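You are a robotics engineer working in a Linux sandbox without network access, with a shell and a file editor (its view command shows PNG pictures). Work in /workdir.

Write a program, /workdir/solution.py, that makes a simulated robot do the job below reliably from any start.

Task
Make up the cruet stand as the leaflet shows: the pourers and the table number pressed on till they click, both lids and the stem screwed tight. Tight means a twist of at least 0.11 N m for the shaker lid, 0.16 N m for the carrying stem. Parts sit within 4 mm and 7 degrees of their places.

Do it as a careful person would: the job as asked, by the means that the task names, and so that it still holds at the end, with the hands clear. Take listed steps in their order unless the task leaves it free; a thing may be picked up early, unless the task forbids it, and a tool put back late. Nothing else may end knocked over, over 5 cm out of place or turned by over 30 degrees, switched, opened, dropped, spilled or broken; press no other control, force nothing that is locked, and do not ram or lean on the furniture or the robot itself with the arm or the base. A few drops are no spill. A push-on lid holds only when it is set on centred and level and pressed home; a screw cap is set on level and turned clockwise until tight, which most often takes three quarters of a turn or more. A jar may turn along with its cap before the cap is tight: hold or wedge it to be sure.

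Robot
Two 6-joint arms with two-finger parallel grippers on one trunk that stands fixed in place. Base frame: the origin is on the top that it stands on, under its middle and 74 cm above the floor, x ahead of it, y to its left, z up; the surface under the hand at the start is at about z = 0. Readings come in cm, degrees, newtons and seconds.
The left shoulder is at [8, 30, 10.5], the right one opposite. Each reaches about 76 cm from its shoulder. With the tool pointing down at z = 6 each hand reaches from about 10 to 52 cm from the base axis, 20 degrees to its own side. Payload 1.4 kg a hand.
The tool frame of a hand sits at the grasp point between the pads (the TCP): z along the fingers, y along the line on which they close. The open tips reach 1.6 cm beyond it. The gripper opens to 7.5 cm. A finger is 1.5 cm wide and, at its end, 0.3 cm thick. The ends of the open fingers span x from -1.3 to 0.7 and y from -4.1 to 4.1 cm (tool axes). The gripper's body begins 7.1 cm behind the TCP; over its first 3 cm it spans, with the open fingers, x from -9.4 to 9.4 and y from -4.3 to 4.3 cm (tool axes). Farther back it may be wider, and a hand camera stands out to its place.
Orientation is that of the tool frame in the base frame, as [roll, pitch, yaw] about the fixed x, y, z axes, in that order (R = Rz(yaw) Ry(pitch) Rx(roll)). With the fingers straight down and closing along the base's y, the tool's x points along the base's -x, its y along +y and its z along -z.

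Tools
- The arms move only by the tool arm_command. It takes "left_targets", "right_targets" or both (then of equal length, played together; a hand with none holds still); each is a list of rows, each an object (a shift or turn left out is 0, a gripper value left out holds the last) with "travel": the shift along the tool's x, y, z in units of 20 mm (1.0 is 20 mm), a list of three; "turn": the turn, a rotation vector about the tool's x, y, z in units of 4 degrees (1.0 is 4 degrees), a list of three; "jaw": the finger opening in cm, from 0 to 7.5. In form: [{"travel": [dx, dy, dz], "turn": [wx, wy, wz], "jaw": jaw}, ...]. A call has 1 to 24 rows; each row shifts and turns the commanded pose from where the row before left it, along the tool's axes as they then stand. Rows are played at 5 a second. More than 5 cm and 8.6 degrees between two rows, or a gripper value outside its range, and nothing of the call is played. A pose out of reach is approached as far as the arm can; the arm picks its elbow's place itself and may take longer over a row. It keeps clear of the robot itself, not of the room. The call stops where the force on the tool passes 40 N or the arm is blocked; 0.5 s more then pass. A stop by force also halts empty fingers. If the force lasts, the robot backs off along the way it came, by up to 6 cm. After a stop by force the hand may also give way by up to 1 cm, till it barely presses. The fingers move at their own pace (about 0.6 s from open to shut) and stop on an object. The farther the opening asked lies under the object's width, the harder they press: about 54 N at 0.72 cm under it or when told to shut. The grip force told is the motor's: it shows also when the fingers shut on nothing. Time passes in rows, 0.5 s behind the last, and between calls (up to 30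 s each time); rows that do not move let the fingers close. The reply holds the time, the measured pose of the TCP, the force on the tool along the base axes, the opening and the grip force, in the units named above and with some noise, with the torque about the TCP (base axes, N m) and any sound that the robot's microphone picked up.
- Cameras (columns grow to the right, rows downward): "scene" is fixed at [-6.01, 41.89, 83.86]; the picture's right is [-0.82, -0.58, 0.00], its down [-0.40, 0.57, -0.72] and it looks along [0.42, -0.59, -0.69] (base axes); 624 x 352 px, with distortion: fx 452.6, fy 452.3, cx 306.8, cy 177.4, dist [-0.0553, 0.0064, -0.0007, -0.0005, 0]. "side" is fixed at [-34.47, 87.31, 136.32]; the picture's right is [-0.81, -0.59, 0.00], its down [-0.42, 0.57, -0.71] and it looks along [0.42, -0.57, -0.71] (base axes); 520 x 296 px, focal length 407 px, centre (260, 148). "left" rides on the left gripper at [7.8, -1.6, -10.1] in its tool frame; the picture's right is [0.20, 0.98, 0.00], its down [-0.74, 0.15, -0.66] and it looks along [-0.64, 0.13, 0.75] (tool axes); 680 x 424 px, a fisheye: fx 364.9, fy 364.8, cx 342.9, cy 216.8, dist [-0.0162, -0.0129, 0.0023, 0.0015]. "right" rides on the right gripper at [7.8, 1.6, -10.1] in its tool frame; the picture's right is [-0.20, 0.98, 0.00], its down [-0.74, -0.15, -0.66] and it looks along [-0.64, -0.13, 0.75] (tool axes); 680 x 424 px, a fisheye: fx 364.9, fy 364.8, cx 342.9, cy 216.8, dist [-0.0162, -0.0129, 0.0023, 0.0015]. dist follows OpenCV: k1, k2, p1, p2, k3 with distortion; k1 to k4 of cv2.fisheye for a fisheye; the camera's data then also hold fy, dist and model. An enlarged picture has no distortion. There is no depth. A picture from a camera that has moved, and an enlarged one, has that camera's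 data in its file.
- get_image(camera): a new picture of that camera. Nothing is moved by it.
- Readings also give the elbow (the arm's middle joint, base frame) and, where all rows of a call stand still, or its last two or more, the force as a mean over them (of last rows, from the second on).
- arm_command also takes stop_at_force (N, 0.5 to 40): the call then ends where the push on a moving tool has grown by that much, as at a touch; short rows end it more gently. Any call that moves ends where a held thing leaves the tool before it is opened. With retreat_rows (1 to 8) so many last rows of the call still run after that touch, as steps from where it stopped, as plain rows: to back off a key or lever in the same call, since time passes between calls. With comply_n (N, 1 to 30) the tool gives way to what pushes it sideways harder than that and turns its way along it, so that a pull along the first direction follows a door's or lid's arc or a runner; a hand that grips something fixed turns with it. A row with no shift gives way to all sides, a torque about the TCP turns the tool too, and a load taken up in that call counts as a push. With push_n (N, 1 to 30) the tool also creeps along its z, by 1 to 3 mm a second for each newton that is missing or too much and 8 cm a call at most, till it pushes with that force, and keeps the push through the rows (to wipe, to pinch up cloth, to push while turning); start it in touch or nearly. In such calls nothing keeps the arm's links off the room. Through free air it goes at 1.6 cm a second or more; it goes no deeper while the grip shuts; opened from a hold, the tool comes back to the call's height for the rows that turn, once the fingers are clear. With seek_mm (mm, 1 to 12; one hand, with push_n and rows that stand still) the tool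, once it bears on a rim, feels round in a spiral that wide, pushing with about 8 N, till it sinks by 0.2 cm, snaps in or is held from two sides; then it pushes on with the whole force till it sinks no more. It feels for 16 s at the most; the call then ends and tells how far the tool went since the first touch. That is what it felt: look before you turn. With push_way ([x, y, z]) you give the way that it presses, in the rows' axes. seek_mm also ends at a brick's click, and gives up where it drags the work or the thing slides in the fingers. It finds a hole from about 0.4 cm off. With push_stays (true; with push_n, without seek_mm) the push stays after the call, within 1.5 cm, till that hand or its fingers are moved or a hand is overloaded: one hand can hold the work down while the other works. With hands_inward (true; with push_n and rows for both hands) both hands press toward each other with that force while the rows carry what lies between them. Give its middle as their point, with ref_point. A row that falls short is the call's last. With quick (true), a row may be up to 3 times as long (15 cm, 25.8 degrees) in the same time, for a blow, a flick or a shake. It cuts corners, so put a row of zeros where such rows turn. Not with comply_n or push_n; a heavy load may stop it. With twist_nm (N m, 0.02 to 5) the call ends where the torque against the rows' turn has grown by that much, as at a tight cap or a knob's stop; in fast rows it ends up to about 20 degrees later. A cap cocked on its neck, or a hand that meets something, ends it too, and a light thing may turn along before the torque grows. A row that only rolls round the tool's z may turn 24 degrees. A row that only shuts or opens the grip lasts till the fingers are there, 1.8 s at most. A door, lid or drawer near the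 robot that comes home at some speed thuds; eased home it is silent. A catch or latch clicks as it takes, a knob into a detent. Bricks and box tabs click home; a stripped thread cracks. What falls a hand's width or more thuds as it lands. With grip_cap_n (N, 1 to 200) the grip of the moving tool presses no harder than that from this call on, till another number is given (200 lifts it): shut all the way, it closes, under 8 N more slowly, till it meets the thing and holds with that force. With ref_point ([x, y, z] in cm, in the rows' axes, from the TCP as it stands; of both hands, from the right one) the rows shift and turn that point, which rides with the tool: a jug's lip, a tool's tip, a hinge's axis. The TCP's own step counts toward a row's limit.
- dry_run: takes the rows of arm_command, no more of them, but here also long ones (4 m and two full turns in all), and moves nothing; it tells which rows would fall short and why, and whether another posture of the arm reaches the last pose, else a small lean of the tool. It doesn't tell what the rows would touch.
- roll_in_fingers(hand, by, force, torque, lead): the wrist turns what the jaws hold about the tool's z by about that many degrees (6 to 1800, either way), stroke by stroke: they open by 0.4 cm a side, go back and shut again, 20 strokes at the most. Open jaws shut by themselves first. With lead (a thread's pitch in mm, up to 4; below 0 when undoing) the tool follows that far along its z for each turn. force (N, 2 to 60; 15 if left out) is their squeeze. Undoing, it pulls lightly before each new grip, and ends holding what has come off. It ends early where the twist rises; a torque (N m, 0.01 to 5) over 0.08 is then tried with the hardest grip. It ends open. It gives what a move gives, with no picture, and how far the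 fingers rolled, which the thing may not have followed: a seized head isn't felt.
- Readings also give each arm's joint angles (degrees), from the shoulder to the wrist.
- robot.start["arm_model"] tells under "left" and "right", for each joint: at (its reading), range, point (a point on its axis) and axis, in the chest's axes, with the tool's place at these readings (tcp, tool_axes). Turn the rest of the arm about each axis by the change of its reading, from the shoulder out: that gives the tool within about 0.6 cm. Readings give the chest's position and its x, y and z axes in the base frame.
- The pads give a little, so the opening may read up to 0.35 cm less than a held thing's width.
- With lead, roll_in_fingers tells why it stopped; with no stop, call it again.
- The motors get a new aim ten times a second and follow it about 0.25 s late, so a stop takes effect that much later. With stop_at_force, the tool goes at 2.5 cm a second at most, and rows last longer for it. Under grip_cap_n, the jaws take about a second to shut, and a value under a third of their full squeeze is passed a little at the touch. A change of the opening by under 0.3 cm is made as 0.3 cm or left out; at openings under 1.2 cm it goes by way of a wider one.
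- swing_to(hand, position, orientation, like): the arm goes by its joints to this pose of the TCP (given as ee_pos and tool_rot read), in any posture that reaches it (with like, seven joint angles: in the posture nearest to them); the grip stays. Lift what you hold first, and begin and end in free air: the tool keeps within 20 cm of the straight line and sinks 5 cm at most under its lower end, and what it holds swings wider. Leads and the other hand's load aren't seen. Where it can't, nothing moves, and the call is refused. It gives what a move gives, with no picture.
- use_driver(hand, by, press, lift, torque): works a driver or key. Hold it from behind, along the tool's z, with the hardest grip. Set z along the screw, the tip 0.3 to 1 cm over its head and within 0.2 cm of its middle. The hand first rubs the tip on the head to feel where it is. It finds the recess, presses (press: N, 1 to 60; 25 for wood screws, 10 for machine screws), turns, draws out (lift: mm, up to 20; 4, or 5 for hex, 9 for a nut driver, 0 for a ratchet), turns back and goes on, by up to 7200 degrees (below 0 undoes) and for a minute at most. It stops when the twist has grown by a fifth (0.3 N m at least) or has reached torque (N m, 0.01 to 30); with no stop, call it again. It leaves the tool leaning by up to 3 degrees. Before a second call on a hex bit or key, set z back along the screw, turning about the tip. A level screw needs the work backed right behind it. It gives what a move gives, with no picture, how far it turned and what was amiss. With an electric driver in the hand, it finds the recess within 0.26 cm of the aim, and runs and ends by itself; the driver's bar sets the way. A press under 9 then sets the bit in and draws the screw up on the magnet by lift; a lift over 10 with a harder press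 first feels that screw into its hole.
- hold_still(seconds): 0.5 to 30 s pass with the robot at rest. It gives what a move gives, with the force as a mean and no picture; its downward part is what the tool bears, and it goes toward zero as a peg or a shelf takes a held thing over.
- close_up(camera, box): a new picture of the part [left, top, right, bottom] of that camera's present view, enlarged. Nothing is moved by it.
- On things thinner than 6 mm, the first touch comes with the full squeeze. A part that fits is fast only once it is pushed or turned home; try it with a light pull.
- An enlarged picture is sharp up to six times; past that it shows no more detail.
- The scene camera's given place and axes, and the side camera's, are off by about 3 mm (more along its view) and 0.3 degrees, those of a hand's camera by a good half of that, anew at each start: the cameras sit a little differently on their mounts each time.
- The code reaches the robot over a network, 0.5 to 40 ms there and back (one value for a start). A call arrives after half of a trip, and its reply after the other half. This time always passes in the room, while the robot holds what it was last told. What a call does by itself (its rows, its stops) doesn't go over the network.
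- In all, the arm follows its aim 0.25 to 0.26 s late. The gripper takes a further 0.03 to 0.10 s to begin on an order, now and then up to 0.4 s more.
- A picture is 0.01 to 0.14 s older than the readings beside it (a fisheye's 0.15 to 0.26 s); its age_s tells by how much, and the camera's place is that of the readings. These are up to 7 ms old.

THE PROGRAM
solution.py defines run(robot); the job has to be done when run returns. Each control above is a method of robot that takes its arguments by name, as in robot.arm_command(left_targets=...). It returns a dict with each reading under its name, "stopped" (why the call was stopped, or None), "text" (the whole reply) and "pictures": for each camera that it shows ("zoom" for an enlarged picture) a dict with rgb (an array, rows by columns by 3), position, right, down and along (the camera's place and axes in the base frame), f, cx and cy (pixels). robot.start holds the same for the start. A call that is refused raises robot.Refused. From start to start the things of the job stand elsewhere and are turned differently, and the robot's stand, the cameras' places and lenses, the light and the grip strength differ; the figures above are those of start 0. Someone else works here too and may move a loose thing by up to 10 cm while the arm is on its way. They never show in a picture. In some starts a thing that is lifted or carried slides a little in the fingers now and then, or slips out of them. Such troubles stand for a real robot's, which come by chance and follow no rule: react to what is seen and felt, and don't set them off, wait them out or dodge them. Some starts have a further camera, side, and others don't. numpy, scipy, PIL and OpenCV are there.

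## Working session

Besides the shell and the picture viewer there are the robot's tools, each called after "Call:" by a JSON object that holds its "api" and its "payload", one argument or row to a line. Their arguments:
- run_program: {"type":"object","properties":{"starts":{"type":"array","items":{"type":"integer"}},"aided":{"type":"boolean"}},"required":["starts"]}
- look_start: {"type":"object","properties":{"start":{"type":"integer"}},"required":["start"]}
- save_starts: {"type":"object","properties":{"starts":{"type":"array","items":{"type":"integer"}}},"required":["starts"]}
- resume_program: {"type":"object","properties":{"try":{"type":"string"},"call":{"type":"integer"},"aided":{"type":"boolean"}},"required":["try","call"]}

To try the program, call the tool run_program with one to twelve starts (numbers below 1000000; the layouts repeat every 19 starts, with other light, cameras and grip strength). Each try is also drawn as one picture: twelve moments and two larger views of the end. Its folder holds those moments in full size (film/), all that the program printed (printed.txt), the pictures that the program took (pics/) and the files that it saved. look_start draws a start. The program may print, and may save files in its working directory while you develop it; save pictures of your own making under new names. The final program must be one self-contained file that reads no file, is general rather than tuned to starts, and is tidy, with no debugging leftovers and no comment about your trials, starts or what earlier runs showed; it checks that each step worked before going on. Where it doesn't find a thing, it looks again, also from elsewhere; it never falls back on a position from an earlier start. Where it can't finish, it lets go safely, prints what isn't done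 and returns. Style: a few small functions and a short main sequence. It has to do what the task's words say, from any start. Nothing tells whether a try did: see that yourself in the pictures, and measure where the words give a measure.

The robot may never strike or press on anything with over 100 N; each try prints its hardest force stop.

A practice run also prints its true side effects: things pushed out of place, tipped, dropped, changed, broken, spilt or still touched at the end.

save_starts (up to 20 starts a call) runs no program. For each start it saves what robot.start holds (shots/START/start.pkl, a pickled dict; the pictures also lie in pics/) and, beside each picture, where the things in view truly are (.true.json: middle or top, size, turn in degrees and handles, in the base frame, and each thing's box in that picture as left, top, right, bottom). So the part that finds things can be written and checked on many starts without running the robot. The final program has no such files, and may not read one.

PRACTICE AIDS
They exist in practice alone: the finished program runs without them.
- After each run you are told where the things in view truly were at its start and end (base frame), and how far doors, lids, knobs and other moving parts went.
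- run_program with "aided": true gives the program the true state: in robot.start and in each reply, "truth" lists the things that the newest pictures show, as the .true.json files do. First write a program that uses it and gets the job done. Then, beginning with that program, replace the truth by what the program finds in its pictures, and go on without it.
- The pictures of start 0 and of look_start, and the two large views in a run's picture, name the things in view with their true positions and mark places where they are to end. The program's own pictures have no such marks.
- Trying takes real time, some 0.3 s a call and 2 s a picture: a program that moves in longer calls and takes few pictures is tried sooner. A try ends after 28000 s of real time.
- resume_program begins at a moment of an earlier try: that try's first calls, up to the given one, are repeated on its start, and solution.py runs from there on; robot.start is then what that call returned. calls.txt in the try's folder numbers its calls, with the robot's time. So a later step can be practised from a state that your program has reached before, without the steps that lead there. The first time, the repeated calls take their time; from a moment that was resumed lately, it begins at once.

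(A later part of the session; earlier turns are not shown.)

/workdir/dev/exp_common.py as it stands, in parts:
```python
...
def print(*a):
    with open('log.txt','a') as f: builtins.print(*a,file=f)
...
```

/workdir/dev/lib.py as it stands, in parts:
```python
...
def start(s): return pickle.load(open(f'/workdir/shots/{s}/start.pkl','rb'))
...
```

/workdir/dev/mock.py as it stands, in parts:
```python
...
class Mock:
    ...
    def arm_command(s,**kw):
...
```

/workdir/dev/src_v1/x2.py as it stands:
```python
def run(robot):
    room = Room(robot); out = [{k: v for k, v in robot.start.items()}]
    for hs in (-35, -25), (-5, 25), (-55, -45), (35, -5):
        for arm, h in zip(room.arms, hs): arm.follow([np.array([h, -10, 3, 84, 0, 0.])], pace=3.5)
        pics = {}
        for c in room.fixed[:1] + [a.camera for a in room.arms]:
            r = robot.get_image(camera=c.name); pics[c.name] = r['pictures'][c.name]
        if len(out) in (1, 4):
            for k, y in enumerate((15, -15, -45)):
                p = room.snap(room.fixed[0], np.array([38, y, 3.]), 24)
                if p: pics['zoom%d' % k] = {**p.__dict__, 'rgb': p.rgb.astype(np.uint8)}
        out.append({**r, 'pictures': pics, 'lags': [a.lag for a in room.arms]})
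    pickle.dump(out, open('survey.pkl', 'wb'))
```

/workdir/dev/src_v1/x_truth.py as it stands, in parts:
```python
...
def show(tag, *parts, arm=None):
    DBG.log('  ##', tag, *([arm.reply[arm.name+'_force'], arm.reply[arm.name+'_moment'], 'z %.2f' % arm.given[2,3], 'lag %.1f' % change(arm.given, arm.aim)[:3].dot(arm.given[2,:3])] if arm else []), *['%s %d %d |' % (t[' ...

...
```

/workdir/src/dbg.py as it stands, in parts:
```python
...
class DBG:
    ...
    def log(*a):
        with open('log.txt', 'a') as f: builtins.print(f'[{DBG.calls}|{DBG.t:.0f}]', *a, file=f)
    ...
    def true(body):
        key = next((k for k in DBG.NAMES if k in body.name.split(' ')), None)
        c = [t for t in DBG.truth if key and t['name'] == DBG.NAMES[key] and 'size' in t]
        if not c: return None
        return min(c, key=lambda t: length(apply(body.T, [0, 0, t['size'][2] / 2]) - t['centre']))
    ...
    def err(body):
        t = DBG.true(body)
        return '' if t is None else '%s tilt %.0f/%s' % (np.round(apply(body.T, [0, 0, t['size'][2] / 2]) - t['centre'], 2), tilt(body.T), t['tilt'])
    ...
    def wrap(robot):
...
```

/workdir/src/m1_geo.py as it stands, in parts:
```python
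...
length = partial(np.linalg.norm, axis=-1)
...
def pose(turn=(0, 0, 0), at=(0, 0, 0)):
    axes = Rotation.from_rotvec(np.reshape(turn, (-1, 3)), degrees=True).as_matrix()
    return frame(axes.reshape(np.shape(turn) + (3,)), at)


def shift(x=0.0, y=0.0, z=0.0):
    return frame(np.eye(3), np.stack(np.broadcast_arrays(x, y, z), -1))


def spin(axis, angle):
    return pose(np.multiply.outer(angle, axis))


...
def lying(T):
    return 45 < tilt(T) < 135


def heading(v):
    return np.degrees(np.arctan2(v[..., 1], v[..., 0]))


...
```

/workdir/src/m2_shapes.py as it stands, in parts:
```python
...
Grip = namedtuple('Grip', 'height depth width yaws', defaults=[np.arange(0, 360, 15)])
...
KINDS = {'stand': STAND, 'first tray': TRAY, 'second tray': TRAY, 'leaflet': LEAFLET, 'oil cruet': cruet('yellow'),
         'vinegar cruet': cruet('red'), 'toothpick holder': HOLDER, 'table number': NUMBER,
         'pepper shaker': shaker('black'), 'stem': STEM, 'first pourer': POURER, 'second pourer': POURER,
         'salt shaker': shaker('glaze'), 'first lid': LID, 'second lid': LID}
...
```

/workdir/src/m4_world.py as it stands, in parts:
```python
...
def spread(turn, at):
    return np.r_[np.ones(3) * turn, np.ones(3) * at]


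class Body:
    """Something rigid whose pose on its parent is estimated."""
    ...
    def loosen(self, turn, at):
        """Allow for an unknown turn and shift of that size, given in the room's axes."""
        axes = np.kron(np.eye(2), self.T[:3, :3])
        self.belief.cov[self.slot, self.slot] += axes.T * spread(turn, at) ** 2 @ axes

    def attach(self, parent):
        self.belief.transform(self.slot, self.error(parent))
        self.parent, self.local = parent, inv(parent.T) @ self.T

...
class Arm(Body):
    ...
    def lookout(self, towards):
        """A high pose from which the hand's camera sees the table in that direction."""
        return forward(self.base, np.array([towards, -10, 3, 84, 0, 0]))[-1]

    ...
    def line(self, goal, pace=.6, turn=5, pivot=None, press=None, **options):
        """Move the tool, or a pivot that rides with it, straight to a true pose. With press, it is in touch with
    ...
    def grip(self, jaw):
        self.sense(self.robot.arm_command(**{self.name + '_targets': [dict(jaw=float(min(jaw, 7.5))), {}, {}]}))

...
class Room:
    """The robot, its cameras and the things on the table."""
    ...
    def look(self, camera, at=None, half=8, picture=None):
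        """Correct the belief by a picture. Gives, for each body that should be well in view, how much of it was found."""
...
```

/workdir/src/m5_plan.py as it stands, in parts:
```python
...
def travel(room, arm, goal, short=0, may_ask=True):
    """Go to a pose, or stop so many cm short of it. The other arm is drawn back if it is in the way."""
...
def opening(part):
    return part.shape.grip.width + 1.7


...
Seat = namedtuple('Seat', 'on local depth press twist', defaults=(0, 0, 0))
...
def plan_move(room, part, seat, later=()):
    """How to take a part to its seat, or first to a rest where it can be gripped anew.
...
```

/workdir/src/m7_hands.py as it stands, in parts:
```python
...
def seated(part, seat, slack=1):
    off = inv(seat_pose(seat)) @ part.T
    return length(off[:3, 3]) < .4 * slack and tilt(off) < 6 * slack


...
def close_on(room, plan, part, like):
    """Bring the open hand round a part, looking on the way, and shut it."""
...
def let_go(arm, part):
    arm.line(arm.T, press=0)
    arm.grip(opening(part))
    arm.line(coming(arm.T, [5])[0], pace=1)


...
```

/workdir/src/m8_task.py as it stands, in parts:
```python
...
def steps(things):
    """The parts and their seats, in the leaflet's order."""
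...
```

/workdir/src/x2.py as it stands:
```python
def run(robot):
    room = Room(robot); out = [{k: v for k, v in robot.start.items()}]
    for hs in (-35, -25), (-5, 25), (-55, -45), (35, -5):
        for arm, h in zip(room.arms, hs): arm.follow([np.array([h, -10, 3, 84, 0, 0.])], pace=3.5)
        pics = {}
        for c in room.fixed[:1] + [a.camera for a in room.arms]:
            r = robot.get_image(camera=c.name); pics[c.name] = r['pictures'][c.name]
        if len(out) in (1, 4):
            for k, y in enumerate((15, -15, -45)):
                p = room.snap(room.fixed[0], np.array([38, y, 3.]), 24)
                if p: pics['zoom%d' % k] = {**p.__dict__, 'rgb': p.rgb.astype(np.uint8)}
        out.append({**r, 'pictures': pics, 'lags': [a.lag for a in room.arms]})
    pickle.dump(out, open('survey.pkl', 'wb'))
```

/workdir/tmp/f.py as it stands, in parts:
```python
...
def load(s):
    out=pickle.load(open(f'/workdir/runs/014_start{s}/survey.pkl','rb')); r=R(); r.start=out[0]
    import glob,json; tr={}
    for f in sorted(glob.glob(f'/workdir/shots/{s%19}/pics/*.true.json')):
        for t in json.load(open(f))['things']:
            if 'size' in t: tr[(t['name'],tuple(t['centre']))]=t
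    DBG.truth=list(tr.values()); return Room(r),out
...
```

```bash
cd /workdir/runs/015_start41; grep -v '\] look\|  call\|turned\|gripped stem\|hover' log.txt | cut -c1-170 | grep -v "cruet \|confirm stand\|pushed\|stem" | head -70; grep "align second\|align first" log.txt | head -8 | cut -c1-200; grep thud log.txt | cut -c1-150
```

```text
[5|6] located stand 0.51/0.19 [ 0.5  -0.52  0.  ] tilt 0/0 yaw -0 -90.0
[16|26] located first tray 0.68/0.53 [ 1.01 -0.48  0.  ] tilt 0/0 yaw -0 -89.0
[16|26] located second tray 0.53/0.20 [ 1.44 -0.17 -0.  ] tilt 0/0 yaw -2 -92.0
[16|26] located leaflet 0.37/0.00 [57.36 -3.98  0.06] yaw -1 None
[16|26] located toothpick holder 0.48/0.17 [ 1.1  -0.31 -0.  ] tilt 0/0 yaw 0 -92.0
[16|26] located table number 0.48/0.14 [ 1.31 -0.49 -0.12] tilt 108/105 axis -115 -23.0
[16|26] located pepper shaker 0.57/0.22 [ 0.75 -0.49  0.  ] tilt 0/0 yaw 0 -89.0
[16|26] located first pourer 0.58/0.53 [ 1.57 -0.24 -0.32] tilt 95/90 axis 9 -167.0
[16|26] located second pourer 0.53/0.31 [ 1.19 -0.34 -0.1 ] tilt 0/0 yaw 0 -92.0
[16|26] located salt shaker 0.58/0.24 [ 0.75 -0.6   0.  ] tilt 0/0 yaw 0 176.0
[16|26] located first lid 0.37/0.33 [ 1.49 -0.19 -0.05] tilt 0/0 yaw 0 -89.0
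[16|26] located second lid 0.33/0.28 [ 1.47  0.23 -0.05] tilt 0/0 yaw 0 -89.0
[21|62] located first pourer 0.51/0.28 [ 1.03 -0.89 -0.18] tilt 96/90 axis -6 -167.0
[24|62]   confirm first pourer 0.82 [ 1.07 -0.53 -0.17] tilt 93/90
[24|62] PLAN first pourer 21.0 right 130 0  [0.87 0.5  0.  ] [17.6   8.61  1.25]
[28|87]   confirm first pourer 0.84 [ 1.07 -0.54 -0.15] tilt 92/90
[34|96]   gripped first pourer 2.19 50.8 [ 0.91 -0.54 -0.18] tilt 92/90
[41|109]   down first pourer 0.97 [0.84 0.96 0.64] tilt 90/89 [-0.1, -0.1, 0.2]
[46|114]   ## done [-0.4, 1.6, 0.2] [0.0, -0.01, 0.0] z 8.81 4.19 [18.5, 10.2, 1.3] 121 90 | [ 0.73 -0.11  0.08] tilt 92/90
[48|114]   confirm first pourer 0.83 [ 0.77 -0.11 -0.02] tilt 92/90
[53|121] located table number 0.50/0.00 [ 0.19 -0.87  0.18] tilt 99/105 axis -115 -23.0
[55|121]   confirm table number 0.57 [ 0.41 -0.74 -0.16] tilt 101/105
[200|378]   ## done [-0.4, 1.0, -1.3] [-0.01, 0.01, -0.01] z 17.57 4.53 [40.8, -2.3, 8.6] -15 0 | [37.8, -2.4, 1.3] -89 0 | [ 0.49 -0.37  0.02] tilt 0/0
[245|432]   ## done [5.2, -2.3, 1.3] [0.06, 0.03, 0.06] z 11.17 6.51 [40.5, 3.9, 6.2] -134 0 | [37.8, -2.4, 1.3] -89 0 | [ 0.68 -0.42  0.02] tilt 1/0
[299|498]   ## done [0.1, 0.2, -0.3] [0.02, -0.02, -0.02] z 11.93 6.46 [41.0, -8.6, 6.2] 77 0 | [37.8, -2.4, 1.3] -89 0 | [ 0.38 -0.61 -0.05] tilt 0/0
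[307|506] located first pourer 0.48/0.17 [-0.14 -0.42  1.5 ] tilt 0/90 yaw 0 121.0
[309|506]   confirm first pourer 0.24 [-0.21 -0.54  1.52] tilt 0/90
[311|506]   confirm first pourer 0.29 [-0.25 -0.5   1.55] tilt 1/90
[314|512]   confirm first pourer 0.30 [-0.27 -0.49  1.57] tilt 1/90
[316|512]   confirm first pourer 0.30 [-0.26 -0.48  1.6 ] tilt 2/90
[322|518]   confirm first pourer 0.18 [-0.24 -0.48  1.55] tilt 2/90
[324|518]   confirm first pourer 0.28 [-0.35  0.2   1.58] tilt 3/90
[328|526]   gripped first pourer 0.0 39.7 [-0.75  2.47  1.62] tilt 3/90
[331|530] TROUBLE the first pourer is not where it was
[334|530] located first pourer 0.40/0.23 [-0.29  1.54  0.15] tilt 83/90 axis 59 -86.0
[343|546] located first pourer 0.47/0.20 [-0.84 -1.38 -0.22] tilt 92/90 axis -104 -86.0
[349|559] located first pourer 0.42/0.27 [-0.73  0.37  1.5 ] tilt 0/90 yaw 0 -86.0
[351|559]   confirm first pourer 0.34 [-0.91  0.12  1.48] tilt 0/90
[353|559]   confirm first pourer 0.32 [-0.92  0.12  1.45] tilt 1/90
[356|565]   confirm first pourer 0.31 [-0.92  0.04  1.42] tilt 1/90
[358|565]   confirm first pourer 0.33 [-0.93  0.1   1.39] tilt 1/90
[364|572]   confirm first pourer 0.16 [-0.88  0.12  1.35] tilt 1/90
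[366|572]   confirm first pourer 0.18 [-0.74  0.1   1.29] tilt 1/90
[366|572] TROUBLE the first pourer is not where it was
[369|572] located first pourer 0.43/0.35 [-1.01 -1.44 -0.35] tilt 89/90 axis -107 -86.0
[373|577] located first pourer 0.41/0.23 [-1.1  -0.33  0.04] tilt 93/90 axis -123 -86.0
[382|593] located first pourer 0.47/0.25 [-0.73  1.21  0.  ] tilt 83/90 axis 99 -86.0
[385|593]   confirm first pourer 0.60 [-0.79  1.25 -0.25] tilt 81/90
[390|606]   confirm first pourer 0.27 [-0.82  1.09 -0.28] tilt 82/90
[392|606]   confirm first pourer 0.32 [-0.75  1.1  -0.3 ] tilt 82/90
[400|618]   gripped first pourer 2.28 50.7 [-1.24  1.29 -0.27] tilt 83/90
[405|632] TROUBLE the left arm was stopped: out of reach
[414|636]   confirm first pourer 0.22 [1.35 0.56 1.72] tilt 1/95
[417|636]   confirm first pourer 0.39 [0.45 1.38 2.43] tilt 11/95
[421|641]   align first pourer [0.86 1.32 2.25] tilt 1/93 | [ 0.59 -0.67  0.01] tilt 0/0 off [ 0.23 -0.16  1.04] tilt 1.2 sd [0.41 1.17 8.02 0.06 0.03 0.03]
[425|644]   align first pourer [0.98 1.35 2.26] tilt 1/93 | [ 0.59 -0.68  0.01] tilt 0/0 off [-0.07  0.01  0.75] tilt 0.8 sd [0.34 1.03 7.46 0.06 0.03 0.03]
[427|649]   down first pourer 2.08 [0.84 1.39 2.12] tilt 4/94 [-2.0, -0.9, 3.6]
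[429|652] TROUBLE the first pourer did not go into its place
[437|654]   confirm first pourer 0.41 [1.16 1.39 2.1 ] tilt 2/92
[441|658]   align first pourer [1.02 1.32 2.25] tilt 1/93 | [ 0.56 -0.68 -0.02] tilt 1/0 off [-0.2  -0.03  1.26] tilt 0.9 sd [0.39 0.93 5.33 0.07 0.03 0.03]
[445|661]   align first pourer [1.07 1.38 2.21] tilt 1/93 | [ 0.57 -0.69 -0.02] tilt 1/0 off [ 0.09 -0.    0.73] tilt 0.2 sd [0.32 0.8  5.03 0.06 0.03 0.02]
[449|665]   align first pourer [1.03 1.47 2.2 ] tilt 1/93 | [ 0.57 -0.69 -0.02] tilt 1/0 off [-0.06 -0.02  0.62] tilt 0.2 sd [0.28 0.71 4.86 0.06 0.03 0.02]
[451|669]   down first pourer 2.07 [0.95 1.4  2.1 ] tilt 3/94 [-1.3, -1.3, 3.6]
[453|672] TROUBLE the first pourer did not go into its place
[461|674]   confirm first pourer 0.37 [1.04 1.44 2.24] tilt 2/92
[464|674]   confirm first pourer 0.48 [ 1.35 -0.1   1.74] tilt 11/93
[468|679]   align first pourer [ 1.68 -0.1   1.45] tilt 1/90 | [ 0.62 -0.72 -0.04] tilt 1/0 off [-0.18 -0.03  1.  ] tilt 0.8 sd [0.53 1.36 8.61 0.17 0.04 0.04]
[472|682]   align first pourer [ 1.71 -0.14  1.51] tilt 0/89 | [ 0.62 -0.73 -0.05] tilt 1/0 off [0.   0.04 0.56] tilt 0.8 sd [0.48 1.06 8.13 0.15 0.03 0.03]
[474|687]   down first pourer 1.36 [ 1.73 -0.19  1.46] tilt 2/90 [0.7, 0.8, 3.7]
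[476|690] TROUBLE the first pourer did not go into its place
[421|641]   align first pourer [0.86 1.32 2.25] tilt 1/93 | [ 0.59 -0.67  0.01] tilt 0/0 off [ 0.23 -0.16  1.04] tilt 1.2 sd [0.41 1.17 8.02 0.06 0.03 0.03]
[425|644]   align first pourer [0.98 1.35 2.26] tilt 1/93 | [ 0.59 -0.68  0.01] tilt 0/0 off [-0.07  0.01  0.75] tilt 0.8 sd [0.34 1.03 7.46 0.06 0.03 0.03]
[441|658]   align first pourer [1.02 1.32 2.25] tilt 1/93 | [ 0.56 -0.68 -0.02] tilt 1/0 off [-0.2  -0.03  1.26] tilt 0.9 sd [0.39 0.93 5.33 0.07 0.03 0.03]
[445|661]   align first pourer [1.07 1.38 2.21] tilt 1/93 | [ 0.57 -0.69 -0.02] tilt 1/0 off [ 0.09 -0.    0.73] tilt 0.2 sd [0.32 0.8  5.03 0.06 0.03 0.02]
[449|665]   align first pourer [1.03 1.47 2.2 ] tilt 1/93 | [ 0.57 -0.69 -0.02] tilt 1/0 off [-0.06 -0.02  0.62] tilt 0.2 sd [0.28 0.71 4.86 0.06 0.03 0.02]
[468|679]   align first pourer [ 1.68 -0.1   1.45] tilt 1/90 | [ 0.62 -0.72 -0.04] tilt 1/0 off [-0.18 -0.03  1.  ] tilt 0.8 sd [0.53 1.36 8.61 0.17 0.04 0.04]
[472|682]   align first pourer [ 1.71 -0.14  1.51] tilt 0/89 | [ 0.62 -0.73 -0.05] tilt 1/0 off [0.   0.04 0.56] tilt 0.8 sd [0.48 1.06 8.13 0.15 0.03 0.03]
[488|696]   align first pourer [ 1.6  -0.05  1.46] tilt 1/88 | [ 0.51 -0.74 -0.07] tilt 1/0 off [-0.25 -0.11  0.04] tilt 1.0 sd [0.63 1.14 7.4  0.15 0.04 0.03]
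```

```bash
cd /workdir; cat tmp/f.py; cat dev/ed.py; cat build.sh; python3 - <<'E'
import pickle
for r in ['015_start38','015_start41','015_start52','015_start40']:
    f=open(f'runs/{r}/spots.pkl','rb'); out=[]
    try:
        while 1: out.append(pickle.load(f))
    except EOFError: pass
    print(r,[(k,o[0][:14],o[1]) for k,o in enumerate(out) if k>13][:14], out[5][1])
E
```

```text
import os,sys,pickle,time
for m in('m1_geo','dbg','m2_shapes','m3_see','m4_world','m5_plan','m6_find'): exec(open(f'/workdir/src/{m}.py').read())
DBG.keep=False; DBG.log=lambda *a:print(*a[1:]) if a[0]=='located' else None
class R: pass
def load(s):
    out=pickle.load(open(f'/workdir/runs/014_start{s}/survey.pkl','rb')); r=R(); r.start=out[0]
    import glob,json; tr={}
    for f in sorted(glob.glob(f'/workdir/shots/{s%19}/pics/*.true.json')):
        for t in json.load(open(f))['things']:
            if 'size' in t: tr[(t['name'],tuple(t['centre']))]=t
    DBG.truth=list(tr.values()); return Room(r),out
def goto(room,d,zoom=False):
    for a,l in zip(room.arms,d['lags']):
        T=Picture(d['pictures'][a.name]).given@inv(a.mount)
        a.sense({a.name+'_tool_rot':Rotation.from_matrix(T[:3,:3]).as_euler('xyz',degrees=True),a.name+'_ee_pos':T[:3,3],a.name+'_grip_width':7.5}); a.lag=l
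    pics=[(c,Picture(d['pictures'][c.name])) for c in [room.scene]+[a.camera for a in room.arms]]
    zs=[]
    for k,v in d['pictures'].items():
        if k.startswith('zoom'): p=Picture.__new__(Picture); p.__dict__.update(v); p.rgb=p.rgb.astype(np.float32); zs.append((room.scene,p))
    return zs if zoom else pics
if __name__=='__main__':
  for s in map(int,sys.argv[1:]):
    print('==',s);t0=time.time()
    room,out=load(s); things={name: Body(room.table, np.eye(4), np.zeros(6), shape, name) for name, shape in KINDS.items()}
    stand=things['stand']; locate(room,stand,[keep(room,*x) for x in goto(room,out[4],True)])
    views=[keep(room,*x) for x in goto(room,out[4],True)]
    for stop,k in ((2,2),(3,1),(1,1),(1,2)): views.append(keep(room,*goto(room,out[stop])[k]))
    for thing in list(things.values())[1:]: locate(room, thing, views, around(stand.T[:3, 3] + 25 * X, 12) if thing.shape is LEAFLET else AREA)
    print('%ds'%(time.time()-t0))
    for i,v in enumerate(views):
        p=v.picture; placed=[(b.shape.mesh,v.back@b.T) for b in room.things]; Rn=p.render(placed+v.hands,v.balls)
        im=(255*(p.rgb[:,:,::-1]/255)**.7).astype(np.uint8).copy()
        for bd,(m,T) in zip(room.things,placed):
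            for x in p.outline(m,T,Rn)[1]: cv2.circle(im,tuple(np.rint(x*16).astype(int).tolist()),11,(255,255,0),-1,cv2.LINE_AA,4)
        cv2.imwrite('o%d_%d.png'%(s,i),im)
def sub(f,*pairs):
    s=open('/workdir/src/'+f).read()
    for a,b in zip(pairs[::2],pairs[1::2]):
        assert s.count(a)==1,(f,a,s.count(a)); s=s.replace(a,b)
    open('/workdir/src/'+f,'w').write(s)
def func(f,name,new):
    """replace a top-level function"""
    import re
    s=open('/workdir/src/'+f).read()
    m=re.search(r'^def %s\(.*?(?=^\S|\Z)'%name,s,re.S|re.M); m=re.search(r'^def %s\(.*?\n(?=\n\n\S|\n*\Z)'%name,s,re.S|re.M); assert m,name
    open('/workdir/src/'+f,'w').write(s[:m.start()]+new.strip('\n')+'\n'+s[m.end():] if new else s[:m.start()]+s[m.end():].lstrip('\n'))
#!/bin/bash
# usage: build.sh extra.py...   (dev build)
cd /workdir/src; cat m1_geo.py dbg.py m[2-9]_*.py "$@" > ../solution.py
015_start38 [(14, 'second lid', [4, 5, 6, 7, 8, 9, 10]), (15, 'table number', [11, 12, 13])] [4, 5, 6, 7, 8, 9, 10]
015_start41 [(14, 'second lid', [4, 5, 6, 7, 8, 9, 10]), (15, 'first pourer', [11, 12, 13]), (16, 'table number', [14, 15, 16]), (17, 'first pourer', [17, 18, 19]), (18, 'first pourer', [20, 21, 22]), (19, 'first pourer', [20, 21, 22, 23, 24, 25, 26, 27]), (20, 'first pourer', [28, 29, 30]), (21, 'first pourer', [31, 32, 33]), (22, 'first pourer', [34, 35, 36]), (23, 'first pourer', [34, 35, 36, 37, 38, 39, 40, 41])] [4, 5, 6, 7, 8, 9, 10]
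015_start52 [(14, 'second lid', [4, 5, 6, 7, 8, 9, 10]), (15, 'second pourer', [11, 12, 13]), (16, 'table number', [14, 15, 16]), (17, 'second pourer', [17, 18, 19]), (18, 'first lid', [20, 21, 22]), (19, 'first lid', [20, 21, 22, 23, 24, 25, 26, 27]), (20, 'first lid', [28, 29, 30]), (21, 'first lid', [28, 29, 30, 31, 32, 33, 34, 35]), (22, 'pepper shaker', [36, 37, 38]), (23, 'pepper shaker', [36, 37, 38, 39, 40, 41, 42, 43]), (24, 'pepper shaker', [36, 37, 38, 39, 40, 41, 42, 43, 44, 45, 46, 47, 48, 49]), (25, 'second lid', [50, 51, 52]), (26, 'second lid', [50, 51, 52, 53, 54, 55, 56, 57]), (27, 'second lid', [50, 51, 52, 53, 54, 55, 56, 57, 58, 59, 60, 61, 62, 63])] [4, 5, 6, 7, 8, 9, 10]
015_start40 [(14, 'second lid', [4, 5, 6, 7, 8, 9, 10]), (15, 'table number', [11, 12, 13]), (16, 'second pourer', [14, 15, 16]), (17, 'second pourer', [14, 15, 16, 17, 18, 19, 20, 21]), (18, 'second pourer', [22, 23, 24]), (19, 'second pourer', [22, 23, 24, 25, 26, 27, 28, 29]), (20, 'toothpick hold', [30, 31, 32]), (21, 'toothpick hold', [30, 31, 32, 33, 34, 35, 36, 37])] [4, 5, 6, 7, 8, 9, 10]
```

```bash
cd /workdir; cat > tmp/pv.py <<'E'
import pickle,sys,cv2,numpy as np
run=sys.argv[1]; ims=[]
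for k in sys.argv[2:]:
    d=pickle.load(open(f'/workdir/runs/{run}/p{int(k):03d}.pkl','rb'))[0]
    im=(255*(d['rgb'][:,:,::-1]/255)**.8).astype(np.uint8); s=min(520/im.shape[1],330/im.shape[0]); im=cv2.resize(im,None,fx=s,fy=s,interpolation=cv2.INTER_AREA)
    c=np.zeros((330,520,3),np.uint8); c[:im.shape[0],:im.shape[1]]=im; cv2.putText(c,k+' %dx%d'%d['rgb'].shape[1::-1],(3,14),0,.5,(0,255,255)); ims.append(c)
while len(ims)%3: ims.append(0*c)
cv2.imwrite('/workdir/tmp/a.png',np.vstack([np.hstack(ims[i:i+3]) for i in range(0,len(ims),3)]))
E
python3 tmp/pv.py 015_start41 17 18 19 28 29 30
```

```text
(no output)
```

View /workdir/tmp/a.png

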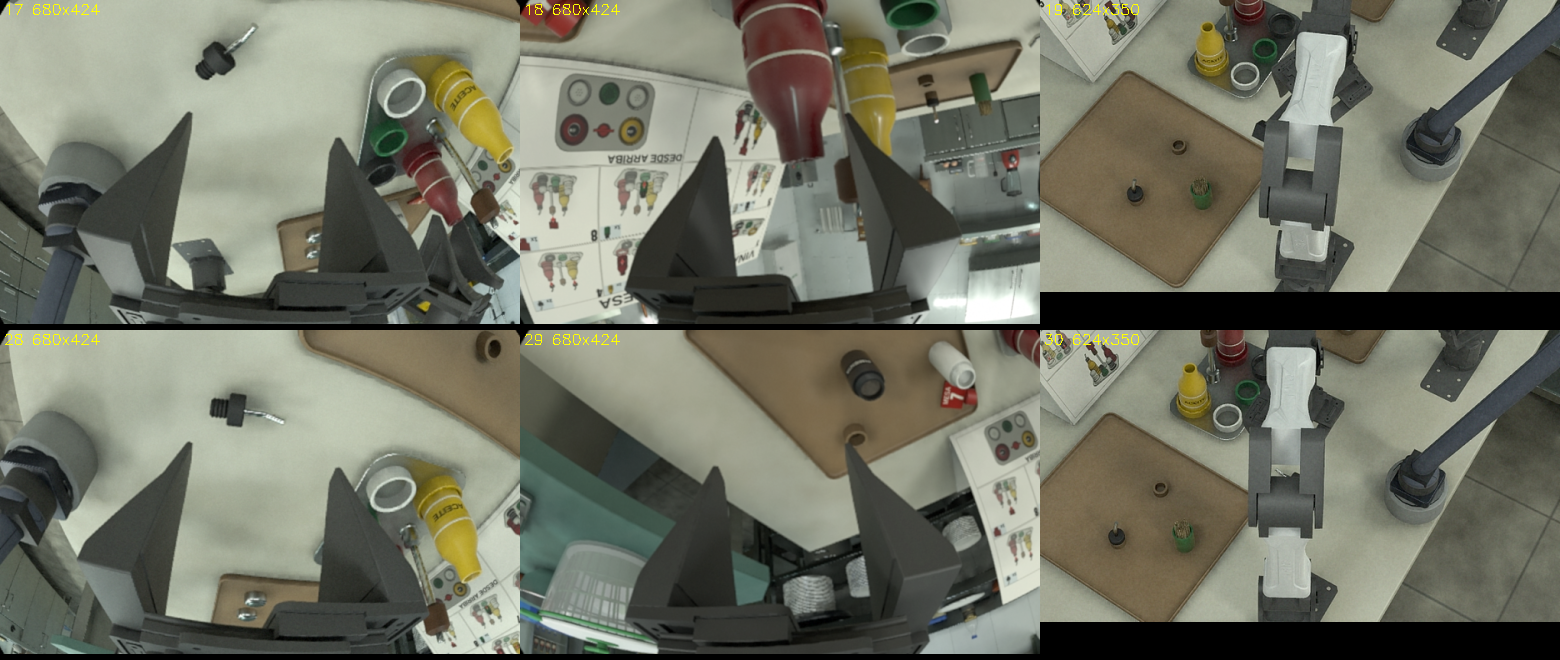

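```bash
cd /workdir; cat src/x_truth.py; python3 - <<'E'
import pickle,json,glob
for s in range(19):
    d=pickle.load(open(f'shots/{s}/start.pkl','rb'))
    tr={}
    for f in sorted(glob.glob(f'shots/{s}/pics/*.true.json')):
        for t in json.load(open(f))['things']:
            if 'size' in t: tr[(t['name'],tuple(t['centre']))]=t
    g=lambda n:[(round(t['centre'][0]),round(t['centre'][1]))+((t['tilt'],) if t['tilt']>20 else ()) for t in tr.values() if t['name']==n]
    print(s,d['arm_model']['left']['point'][0],d['chest position'][2],'stand',g('cruet stand base'),'pourer',g('cruet pourer'),'stem',g('carrying stem'),'lid',g('shaker lid'),'num',g('table number'))
E
```

```text
def truth_setup(room):
    tr = [t for t in DBG.truth if 'size' in t]
    P = {}
    def add(name, shape, t, turn=(0, 0, 0), at=(.3, .3, .02)):
        T = pose((t['yaw'] + 90) * Z, np.array(t['centre']) - t['size'][2] / 2 * Z)
        b = Body(room.table, T, spread(turn, at), shape, name); room.things.append(b); P[name] = b; return b
    def named(n): return sorted([t for t in tr if t['name'] == n and t['tilt'] < 5], key=lambda t: -t['centre'][1])
    add('stand', STAND, named('cruet stand base')[0], (0, 0, 1))
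    for t, n, s in zip(named('cruet tray'), ('cruet tray', 'shaker tray'), (TRAY, TRAY)): add(n, s, t, (0, 0, 1))
    for n, s in dict(oil=cruet('yellow'), vinegar=cruet('red'), salt=shaker('white'), pepper=shaker('black'), holder=HOLDER, stem=STEM).items(): add(n, s, named(DBG.NAMES[n])[0])
    for n, s in dict(pourer=POURER, lid=LID).items():
        for k, t in zip(('first ', 'second '), named(DBG.NAMES[n])): add(k + n, s, t, (1, 1, 10) if n == 'pourer' else 0)
    T = P['stand'].T @ pose(29 * Y, (17, 0, 0))
    room.things.append(Body(room.table, T, spread(1, (1, 2, .3)), LEAFLET, 'leaflet'))
    return P
def seats_of(P):
    S = {n: Seat(P['stand'], shift(*RINGS[c][:2], .9), 1.6) for n, c in dict(oil='yellow', vinegar='red', salt='white', pepper='black', holder='green').items()}
    S['stem'] = Seat(P['stand'], shift(*STUD, 1.7), .9)
    S['first pourer'], S['second pourer'] = [Seat(P[n], shift(z=9.15), 1.45) for n in ('oil', 'vinegar')]
    S['first lid'], S['second lid'] = [Seat(P[n], shift(z=5), 1) for n in ('salt', 'pepper')]
    S['number'] = Seat(P['stem'], shift(z=13.1), 1.2)
    return S
def bring(room, part, seat, sweep=0, lean=None):
    global LEANS
    keep = LEANS
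    plan = plan_move(room, part, seat_pose(seat), sweep, lean); arm = plan.arm
    DBG.log('PLAN', part.name, plan.cost, arm.name, plan.lean, heading(plan.pick[:3, 2]), heading(plan.place[:3, 2]))
    close_on(room, arm, part, plan.lean, plan.pick); take(room, arm, part); room.look(arm.camera)
    T = seat_pose(seat)
    align(room, arm, part, seat, plan.place, T @ spin(Z, np.linspace(0, -sweep, 4)) @ inv(T) @ plan.place)
    return arm
def push(arm, force, **kw):
    return dict(push_n=force, push_way=list(-arm.T[2, :3]), **kw)
def show(tag, *parts, arm=None):
    DBG.log('  ##', tag, *([arm.reply[arm.name+'_force'], arm.reply[arm.name+'_moment'], 'z %.2f' % arm.given[2,3], 'lag %.1f' % change(arm.given, arm.aim)[:3].dot(arm.given[2,:3])] if arm else []), *['%s %d %d |' % (t['centre'], t['yaw'], t['tilt']) for p in parts if (t := DBG.true(p))])

def stroke(arm, axis, degrees, turn=4, **kw):
    return arm.line(axis @ spin(Z, -degrees) @ inv(axis) @ arm.T, pivot=axis, turn=turn, **kw)
def lower(arm, part, seat, to): return arm.line(shift(z=to - (inv(seat_pose(seat)) @ part.T)[2, 3]) @ arm.T, pace=.3, press=0)
0 [6.0, 30.0, -4.09] 10.5 stand [(38, -22)] pourer [(36, 10), (46, -7, 90)] stem [(47, -56)] lid [(28, -43), (28, -51)] num [(43, -43, 105)]
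1 [6.0, 30.0, -4.09] 10.51 stand [(38, -22)] pourer [(36, 10), (49, -17, 90)] stem [(46, -59)] lid [(28, -45), (28, -53)] num [(49, -25, 105)]
2 [6.0, 30.0, -4.09] 10.5 stand [(38, -22)] pourer [(36, 9), (37, -2)] stem [(46, -59)] lid [(27, -45), (27, -53)] num [(51, -17, 105)]
3 [6.0, 30.0, -4.09] 10.5 stand [(38, -2)] pourer [(36, 32), (50, 1, 90)] stem [(45, -38)] lid [(27, -25), (27, -33)] num [(47, -21, 105)]
4 [6.0, 30.0, -4.09] 10.52 stand [(38, -22)] pourer [(37, 10), (37, -1)] stem [(46, -57)] lid [(27, -44), (27, -52)] num [(51, -30, 105)]
5 [6.0, 30.0, -4.09] 10.5 stand [(38, -22)] pourer [(36, 9), (46, -8, 90)] stem [(46, -57)] lid [(28, -44), (28, -52)] num [(46, -41, 98)]
6 [6.0, 30.0, -4.09] 10.49 stand [(38, -22)] pourer [(37, 10), (37, -1)] stem [(47, -56)] lid [(28, -43), (28, -51)] num [(49, -41, 105)]
7 [6.0, 30.0, -4.09] 10.48 stand [(38, -2)] pourer [(36, 30), (50, -6, 90)] stem [(47, -36)] lid [(28, -23), (28, -31)] num [(49, -22, 105)]
8 [6.0, 30.0, -4.09] 10.52 stand [(38, -22)] pourer [(37, 10), (37, -1)] stem [(47, -56)] lid [(28, -43), (28, -51)] num [(51, -39, 92)]
9 [6.0, 30.0, -4.09] 10.5 stand [(38, -22)] pourer [(36, 9), (51, -12, 90)] stem [(47, -56)] lid [(28, -43), (28, -51)] num [(51, -44, 105)]
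10 [6.0, 30.0, -4.09] 10.5 stand [(38, -22)] pourer [(37, 10), (52, -9, 85)] stem [(46, -56)] lid [(27, -43), (27, -51)] num [(44, -38, 95)]
11 [6.0, 30.0, -4.09] 10.49 stand [(38, -22)] pourer [(37, 10), (50, -13, 90)] stem [(47, -56)] lid [(28, -43), (28, -51)] num [(50, -24, 105)]
12 [6.0, 30.0, -4.09] 10.51 stand [(38, -22)] pourer [(35, 9), (51, -11, 90)] stem [(46, -57)] lid [(27, -46), (27, -54)] num [(47, -41, 105)]
13 [6.0, 30.0, -4.09] 10.49 stand [(38, -22)] pourer [(37, 10), (37, -1)] stem [(45, -59)] lid [(27, -46), (27, -54)] num [(50, -22, 105)]
14 [6.0, 30.0, -4.09] 10.52 stand [(33, -8)] pourer [(30, 27), (45, 4, 90)] stem [(42, -41)] lid [(24, -28), (24, -36)] num [(46, -25, 105)]
15 [6.0, 30.0, -4.09] 10.51 stand [(38, -22)] pourer [(36, 9), (36, -2)] stem [(46, -60)] lid [(27, -48), (27, -56)] num [(42, -43, 96)]
16 [6.0, 30.0, -4.09] 10.5 stand [(38, -2)] pourer [(36, 31), (50, 4, 90)] stem [(45, -34)] lid [(25, -24), (26, -32)] num [(50, -8, 105)]
17 [6.0, 30.0, -4.09] 10.48 stand [(38, -2)] pourer [(35, 31), (48, 16, 90)] stem [(47, -36)] lid [(28, -23), (28, -31)] num [(48, -19, 105)]
18 [6.0, 30.0, -4.09] 10.5 stand [(38, -22)] pourer [(37, 10), (37, -1)] stem [(46, -58)] lid [(28, -44), (27, -52)] num [(51, -26, 105)]
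```

```bash
cd /workdir; rm -f src/x1.py src/x2.py src/x_truth.py; cat > src/x_resume.py <<'E'


def revive(robot, back=()):
    """Dev only: rebuild the room from the truth."""
    for hand in back:
        robot.arm_command(**{hand + '_targets': [dict(travel=[0, 0, -.6])] * 5 + [{}]})
    start = dict(robot.hold_still(seconds=.5)); start['pictures'] = {}
    robot = DBG.wrap(robot)
    for c in 'scene', 'left', 'right':
        start['pictures'][c] = robot.get_image(camera=c)['pictures'][c]
    start['arm_model'] = {h: {'point': [[6, y, 0]]} for h, y in (('left', 30), ('right', -30))}
    start['chest position'] = [0, 0, 10.5]
    type(robot).start = start
    room = Room(robot)
    for arm in room.arms:
        arm.line(shift(z=max(0, 22 - arm.T[2, 3])) @ arm.T, pace=1.5)
    for arm in room.arms:
        travel(room, arm, arm.lookout(heading(np.array([38, -12, 0]) - arm.base) + 20 * arm.side))
    for c in 'scene', 'left', 'right':
        robot.get_image(camera=c)
    things, used = {}, []
    for name, shape in KINDS.items():
        if name == 'leaflet':
            T = things['stand'].T @ pose(29 * Y, (17, 0, 0)); doubt = spread(1, (1, 2, .3))
        else:
            key = next(k for k in DBG.NAMES if k in name.split(' '))
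            c = sorted([t for t in DBG.truth if t['name'] == DBG.NAMES[key] and 'size' in t and not any(t is u for u in used)], key=lambda t: (-t['centre'][2] // 3, -t['centre'][1]))
            if not c:
                DBG.log('no truth for', name); continue
            t = c[0]; used.append(t)
            T = shift(*t['centre']) @ spin(Z, t['yaw'] + (90 if t['tilt'] < 45 else -90)) @ spin(Y, t['tilt'] * (t['tilt'] > 45)) @ shift(z=-t['size'][2] / 2)
            doubt = spread((.3, .3, 1), (.1, .1, .05)) if t['tilt'] < 45 else spread(5, .2)
        things[name] = Body(room.table, T, doubt, shape, name); room.things.append(things[name])
    for part, seat in steps(things):
        if seated(part, seat, 3):
            part.attach(seat.on)
        elif part.shape.socket and not lying(part.T):
            room.things.append(Body(part, np.eye(4), np.zeros(6), part.shape.socket, 'socket'))
    for k in range(2):
        for arm in room.arms:
            travel(room, arm, arm.lookout(heading(things['stand'].T[:3, 3] - arm.base) + 15 * k * arm.side)); room.look(arm.camera)
        room.look(room.scene, things['stand'].T[:3, 3], 20)
    DBG.log('revived', [(n, DBG.err(t), t.parent.name) for n, t in things.items() if n != 'leaflet'][:3])
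    return room, things
E
cat > src/x1.py <<'E'


def run(robot):
    room, things = revive(robot)
    DBG.keep = True
    for name in 'first pourer', 'second pourer':
        part = things[name]
        tray = min([things['first tray'], things['second tray']], key=lambda t: length(t.T[:3, 3] - part.T[:3, 3]))
        seat = Seat(things['oil cruet'], shift(z=9.15), 1.45, press=24)
        for height, cap in (2.6, 200), (2.6, 200), (2.4, 200), (2.4, 200), (2.2, 200), (2.2, 200), (2.0, 200):
            part.shape = part.shape._replace(grip=Grip(height, 1.1, 2.5))
            plan = plan_move(room, part, seat); arm = plan.arm
            arm.grip(opening(part))
            part.loosen((.3, .3, 0), (.3, .3, 0)); tray.loosen((0, 0, 1), (.3, .3, 0))
            close_on(room, plan, part, plan.pick)
            DBG.show('grip h=%.1f %s %d' % (height, arm.name, plan.lean), arm, part, tray)
            T = arm.T
            arm.line(shift(z=1.0) @ T)
            room.look(room.scene)
            DBG.show('  up', arm, part, tray)
            arm.line(T)
            let_go(arm, part)
E
./build.sh x_resume.py x1.py; sed -n '303,307p' runs/015_start40/calls.txt; sed -n '666,672p' runs/015_start52/calls.txt
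```

```text
303 502.1 s get_image
304 502.4 s close_up
305 502.7 s close_up
306 505.5 s arm_command
307 510.9 s arm_command
666 967.3 s arm_command
667 968.9 s arm_command
668 972.8 s arm_command
669 974.4 s arm_command
670 975.7 s arm_command
671 978.4 s arm_command
672 978.5 s get_image
```

Call:
{"api": "resume_program", "payload": {
  "try": "015_start40",
  "call": 305,
  "aided": true
}}

```text
start 40: the program ran to its end; ended at 813 s after 224 calls; force stops 0; side effects: none; picture: runs/016_start40/film.png
truly, at the start (base frame, cm): cruet stand base middle [38.0, -22.5, 1.3], turned -90.0 degrees; small oil cruet middle [45.8, 9.8, 5.7], turned -86.0 degrees; small vinegar cruet middle [46.5, -1.2, 5.7], turned -86.0 degrees; glazed salt shaker middle [37.6, -41.4, 3.4], turned -42.0 degrees; glazed pepper shaker middle [36.3, -53.5, 3.4], turned -91.0 degrees; toothpick holder middle [27.2, 3.0, 3.7], turned -86.0 degrees; cruet pourer middle [35.8, 9.1, 3.3], turned -86.0 degrees; cruet pourer middle [36.6, -1.9, 3.3], turned -86.0 degrees; shaker lid middle [27.4, -45.4, 1.4], turned -91.0 degrees; shaker lid middle [27.3, -53.4, 1.4], turned -91.0 degrees; carrying stem middle [45.8, -58.6, 7.6], turned -91.0 degrees; table number middle [50.6, -16.7, 0.9], turned 6.0 degrees; leaflet middle [64.5, -22.5, 13.3], turned -90.0 degrees; cruet tray middle [36.9, -52.5, 1.1], turned -91.0 degrees; cruet tray middle [37.2, 4.2, 0.9], turned -86.0 degrees
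truly, at the end (base frame, cm): cruet stand base middle [38.1, -22.5, 1.3], turned -90.0 degrees; small oil cruet middle [41.0, -16.3, 6.2], turned -98.0 degrees; small vinegar cruet middle [41.1, -28.7, 6.2], turned -118.0 degrees; glazed salt shaker middle [37.6, -41.4, 3.4], turned -42.0 degrees; glazed pepper shaker middle [36.3, -53.5, 3.4], turned -91.0 degrees; toothpick holder middle [27.6, 1.9, 3.7], turned -86.0 degrees; cruet pourer middle [36.5, 7.6, 3.3], turned -99.0 degrees; cruet pourer middle [37.2, -3.4, 3.3], turned -83.0 degrees; shaker lid middle [27.4, -45.4, 1.4], turned -91.0 degrees; shaker lid middle [27.3, -53.4, 1.4], turned -91.0 degrees; carrying stem middle [41.1, -22.5, 8.6], turned -26.0 degrees; table number middle [20.2, -18.4, 0.9], turned -1.0 degrees; cruet tray middle [37.8, 2.6, 0.9], turned -86.0 degrees; leaflet middle [64.5, -22.5, 13.3], turned -90.0 degrees
```

```bash
cd /workdir/runs/016_start40; grep '##\|reviv\|gripped\|no truth' log.txt | cut -c1-210 | sed 's/^\[[0-9|]*\]//'
```

```text
 revived [('stand', '[-0.04  0.04  0.02] tilt 0/0', ''), ('first tray', '[ 0.11 -0.24 -0.03] tilt 0/0', ''), ('second tray', '[ 0.13 -0.1   0.05] tilt 0/0', '')]
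   gripped first pourer 2.1 53.0 [ 0.1   0.02 -0.03] tilt 0/0
   ## grip h=2.6 right 25 [0.4, 0.0, 0.3] [-0.03, 0.03, 0.01] z 4.45 2.1 [35.8, 9.0, 3.3] -88 0 | [37.2, 4.1, 0.9] -86 0 | [ 0.1   0.02 -0.03] tilt 0/0
   ##   up [-0.6, 0.2, -0.6] [0.02, 0.01, 0.02] z 5.17 2.1 [35.8, 8.9, 4.0] -87 1 | [37.2, 4.1, 0.9] -86 0 | [ 0.08  0.14 -0.73] tilt 0/1
   gripped first pourer 2.1 53.0 [-0.02  0.17 -0.03] tilt 0/0
   ## grip h=2.6 right 25 [-0.8, -1.4, 0.5] [-0.01, 0.05, -0.02] z 4.32 2.1 [35.9, 8.8, 3.3] -88 0 | [37.2, 3.9, 0.9] -86 0 | [-0.02  0.17 -0.03] tilt 0/0
   ##   up [-3.8, -5.2, -1.6] [0.05, -0.01, 0.0] z 5.14 2.1 [35.9, 8.8, 4.1] -88 0 | [37.2, 3.9, 0.9] -86 0 | [-0.04  0.17 -0.83] tilt 0/0
   gripped first pourer 2.1 53.1 [-0.08  0.2  -0.05] tilt 0/0
   ## grip h=2.4 right 25 [0.0, 1.9, 1.6] [0.0, 0.04, -0.03] z 4.41 2.1 [36.0, 8.8, 3.3] -88 0 | [37.2, 3.9, 0.9] -86 0 | [-0.08  0.2  -0.05] tilt 0/0
   ##   up [-1.4, 0.2, -0.6] [0.06, -0.02, -0.02] z 5.17 2.1 [36.0, 8.9, 4.0] -88 0 | [37.2, 3.9, 0.9] -86 0 | [-0.09  0.09 -0.75] tilt 0/0
   gripped first pourer 2.1 53.1 [-0.05  0.27 -0.06] tilt 1/0
   ## grip h=2.4 right 25 [-0.6, -0.8, 0.2] [-0.01, -0.01, -0.02] z 4.45 2.1 [36.0, 8.7, 3.3] -89 0 | [37.3, 3.7, 0.9] -86 0 | [-0.05  0.27 -0.06] tilt 1/0
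   ##   up [-1.8, -1.8, -1.1] [0.06, -0.03, -0.02] z 5.30 2.1 [36.0, 8.7, 4.1] -89 0 | [37.3, 3.7, 0.9] -86 0 | [-0.06  0.26 -0.86] tilt 1/0
   gripped first pourer 2.1 52.7 [-0.24  0.31 -0.08] tilt 1/1
   ## grip h=2.2 right 25 [-1.5, -0.3, -0.2] [0.04, 0.01, -0.05] z 3.93 2.1 [36.2, 8.6, 3.3] -100 1 | [37.5, 3.6, 0.9] -87 0 | [-0.24  0.31 -0.08] tilt 1/1
   ##   up [-0.9, -1.7, 0.1] [0.0, 0.0, -0.03] z 4.78 2.1 [36.2, 8.7, 4.2] -100 1 | [37.5, 3.6, 0.9] -87 0 | [-0.24  0.19 -0.98] tilt 1/1
   gripped first pourer 2.1 53.2 [-0.33  0.38 -0.09] tilt 1/1
   ## grip h=2.2 right 25 [0.3, 1.2, 1.4] [0.0, 0.04, 0.01] z 4.06 2.1 [36.3, 8.6, 3.3] -98 1 | [37.5, 3.6, 0.9] -87 0 | [-0.33  0.38 -0.09] tilt 1/1
   ##   up [-1.9, -4.6, -1.2] [-0.01, 0.0, 0.0] z 4.56 2.1 [36.2, 8.5, 3.8] -98 1 | [37.5, 3.6, 0.9] -87 0 | [-0.22  0.46 -0.59] tilt 1/1
   gripped first pourer 2.4 53.0 [-0.27  0.41 -0.09] tilt 1/1
   ## grip h=2.0 right 25 [-0.6, -1.6, 0.5] [0.12, -0.04, 0.03] z 3.76 2.4 [36.3, 8.5, 3.3] -99 1 | [37.5, 3.5, 0.9] -87 0 | [-0.27  0.41 -0.09] tilt 1/1
   ##   up [2.8, 4.6, -2.2] [0.22, -0.06, 0.05] z 3.91 2.4 [36.2, 8.5, 3.3] -99 1 | [37.5, 3.5, 0.9] -87 0 | [-0.19  0.38 -0.1 ] tilt 1/1
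   gripped second pourer 2.1 53.5 [-0.26  0.37 -0.02] tilt 0/0
   ## grip h=2.6 right 25 [0.0, 1.2, 1.1] [-0.03, 0.04, 0.01] z 4.10 2.1 [36.8, -2.7, 3.3] -87 0 | [37.4, 3.4, 0.9] -87 0 | [-0.26  0.37 -0.02] tilt 0/0
   ##   up [0.3, 0.3, -0.2] [-0.03, 0.0, 0.02] z 4.51 2.1 [36.7, -2.7, 3.7] -87 0 | [37.4, 3.4, 0.9] -87 0 | [-0.16  0.37 -0.42] tilt 0/0
   gripped second pourer 2.13 53.3 [-0.24  0.25 -0.02] tilt 0/0
   ## grip h=2.6 right 25 [-0.1, 0.3, 2.5] [-0.03, 0.04, -0.01] z 4.32 2.13 [36.9, -2.7, 3.3] -87 0 | [37.5, 3.4, 0.9] -87 0 | [-0.24  0.25 -0.02] tilt 0/0
   ##   up [-0.1, 0.6, -0.5] [-0.01, -0.02, 0.01] z 4.84 2.13 [36.8, -2.8, 3.7] -87 1 | [37.5, 3.4, 0.9] -87 0 | [-0.14  0.34 -0.42] tilt 0/1
   gripped second pourer 2.1 53.2 [-0.23  0.21 -0.02] tilt 0/0
   ## grip h=2.4 right 25 [-0.8, -1.1, 1.1] [0.03, 0.03, 0.02] z 3.99 2.1 [36.9, -2.7, 3.3] -86 0 | [37.6, 3.3, 0.9] -87 0 | [-0.23  0.21 -0.02] tilt 0/0
   ##   up [0.8, -0.1, -1.7] [0.02, -0.02, 0.0] z 4.44 2.1 [36.9, -2.8, 3.7] -86 1 | [37.6, 3.3, 0.9] -87 0 | [-0.23  0.3  -0.42] tilt 0/1
   gripped second pourer 2.1 52.9 [-0.29  0.3  -0.02] tilt 1/0
   ## grip h=2.4 right 25 [0.4, 1.2, 1.9] [-0.02, 0.02, -0.02] z 4.00 2.1 [37.0, -2.8, 3.3] -85 0 | [37.6, 3.2, 0.9] -87 0 | [-0.29  0.3  -0.02] tilt 1/0
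   ##   up [-1.6, -2.0, -1.0] [0.0, -0.01, -0.02] z 4.55 2.1 [37.0, -2.9, 3.8] -85 1 | [37.6, 3.2, 0.9] -87 0 | [-0.29  0.39 -0.52] tilt 1/1
   gripped second pourer 2.1 53.0 [-0.36  0.34 -0.02] tilt 1/1
   ## grip h=2.2 right 25 [-1.0, 1.3, 1.8] [-0.03, 0.03, -0.01] z 3.74 2.1 [37.1, -2.9, 3.3] -82 1 | [37.8, 3.0, 0.9] -86 0 | [-0.36  0.34 -0.02] tilt 1/1
   ##   up [-0.7, -0.4, -0.4] [-0.01, -0.02, 0.0] z 4.14 2.1 [37.1, -3.1, 3.7] -82 1 | [37.8, 3.0, 0.9] -86 0 | [-0.36  0.54 -0.41] tilt 1/1
   gripped second pourer 2.1 53.3 [-0.55  0.52 -0.11] tilt 1/1
   ## grip h=2.2 right 25 [-1.2, 0.5, 0.4] [-0.03, 0.06, 0.01] z 3.75 2.1 [37.4, -3.2, 3.4] -81 1 | [37.9, 2.8, 0.9] -86 0 | [-0.55  0.52 -0.11] tilt 1/1
   ##   up [-0.4, -0.2, -0.3] [0.02, -0.04, 0.0] z 4.20 2.1 [37.3, -3.2, 3.8] -81 1 | [37.9, 2.8, 0.9] -86 0 | [-0.45  0.51 -0.51] tilt 1/1
   gripped second pourer 2.25 53.4 [-0.43  0.46 -0.01] tilt 1/1
   ## grip h=2.0 right 20 [0.3, -0.5, 1.4] [0.02, 0.01, 0.02] z 3.55 2.25 [37.4, -3.3, 3.3] -83 1 | [38.0, 2.7, 0.9] -86 0 | [-0.43  0.46 -0.01] tilt 1/1
   ##   up [-1.0, -1.2, -2.8] [0.08, -0.03, 0.02] z 3.82 2.25 [37.1, -3.6, 3.5] -83 2 | [37.6, 2.4, 1.0] -86 1 | [-0.13  0.76 -0.21] tilt 1/2
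```

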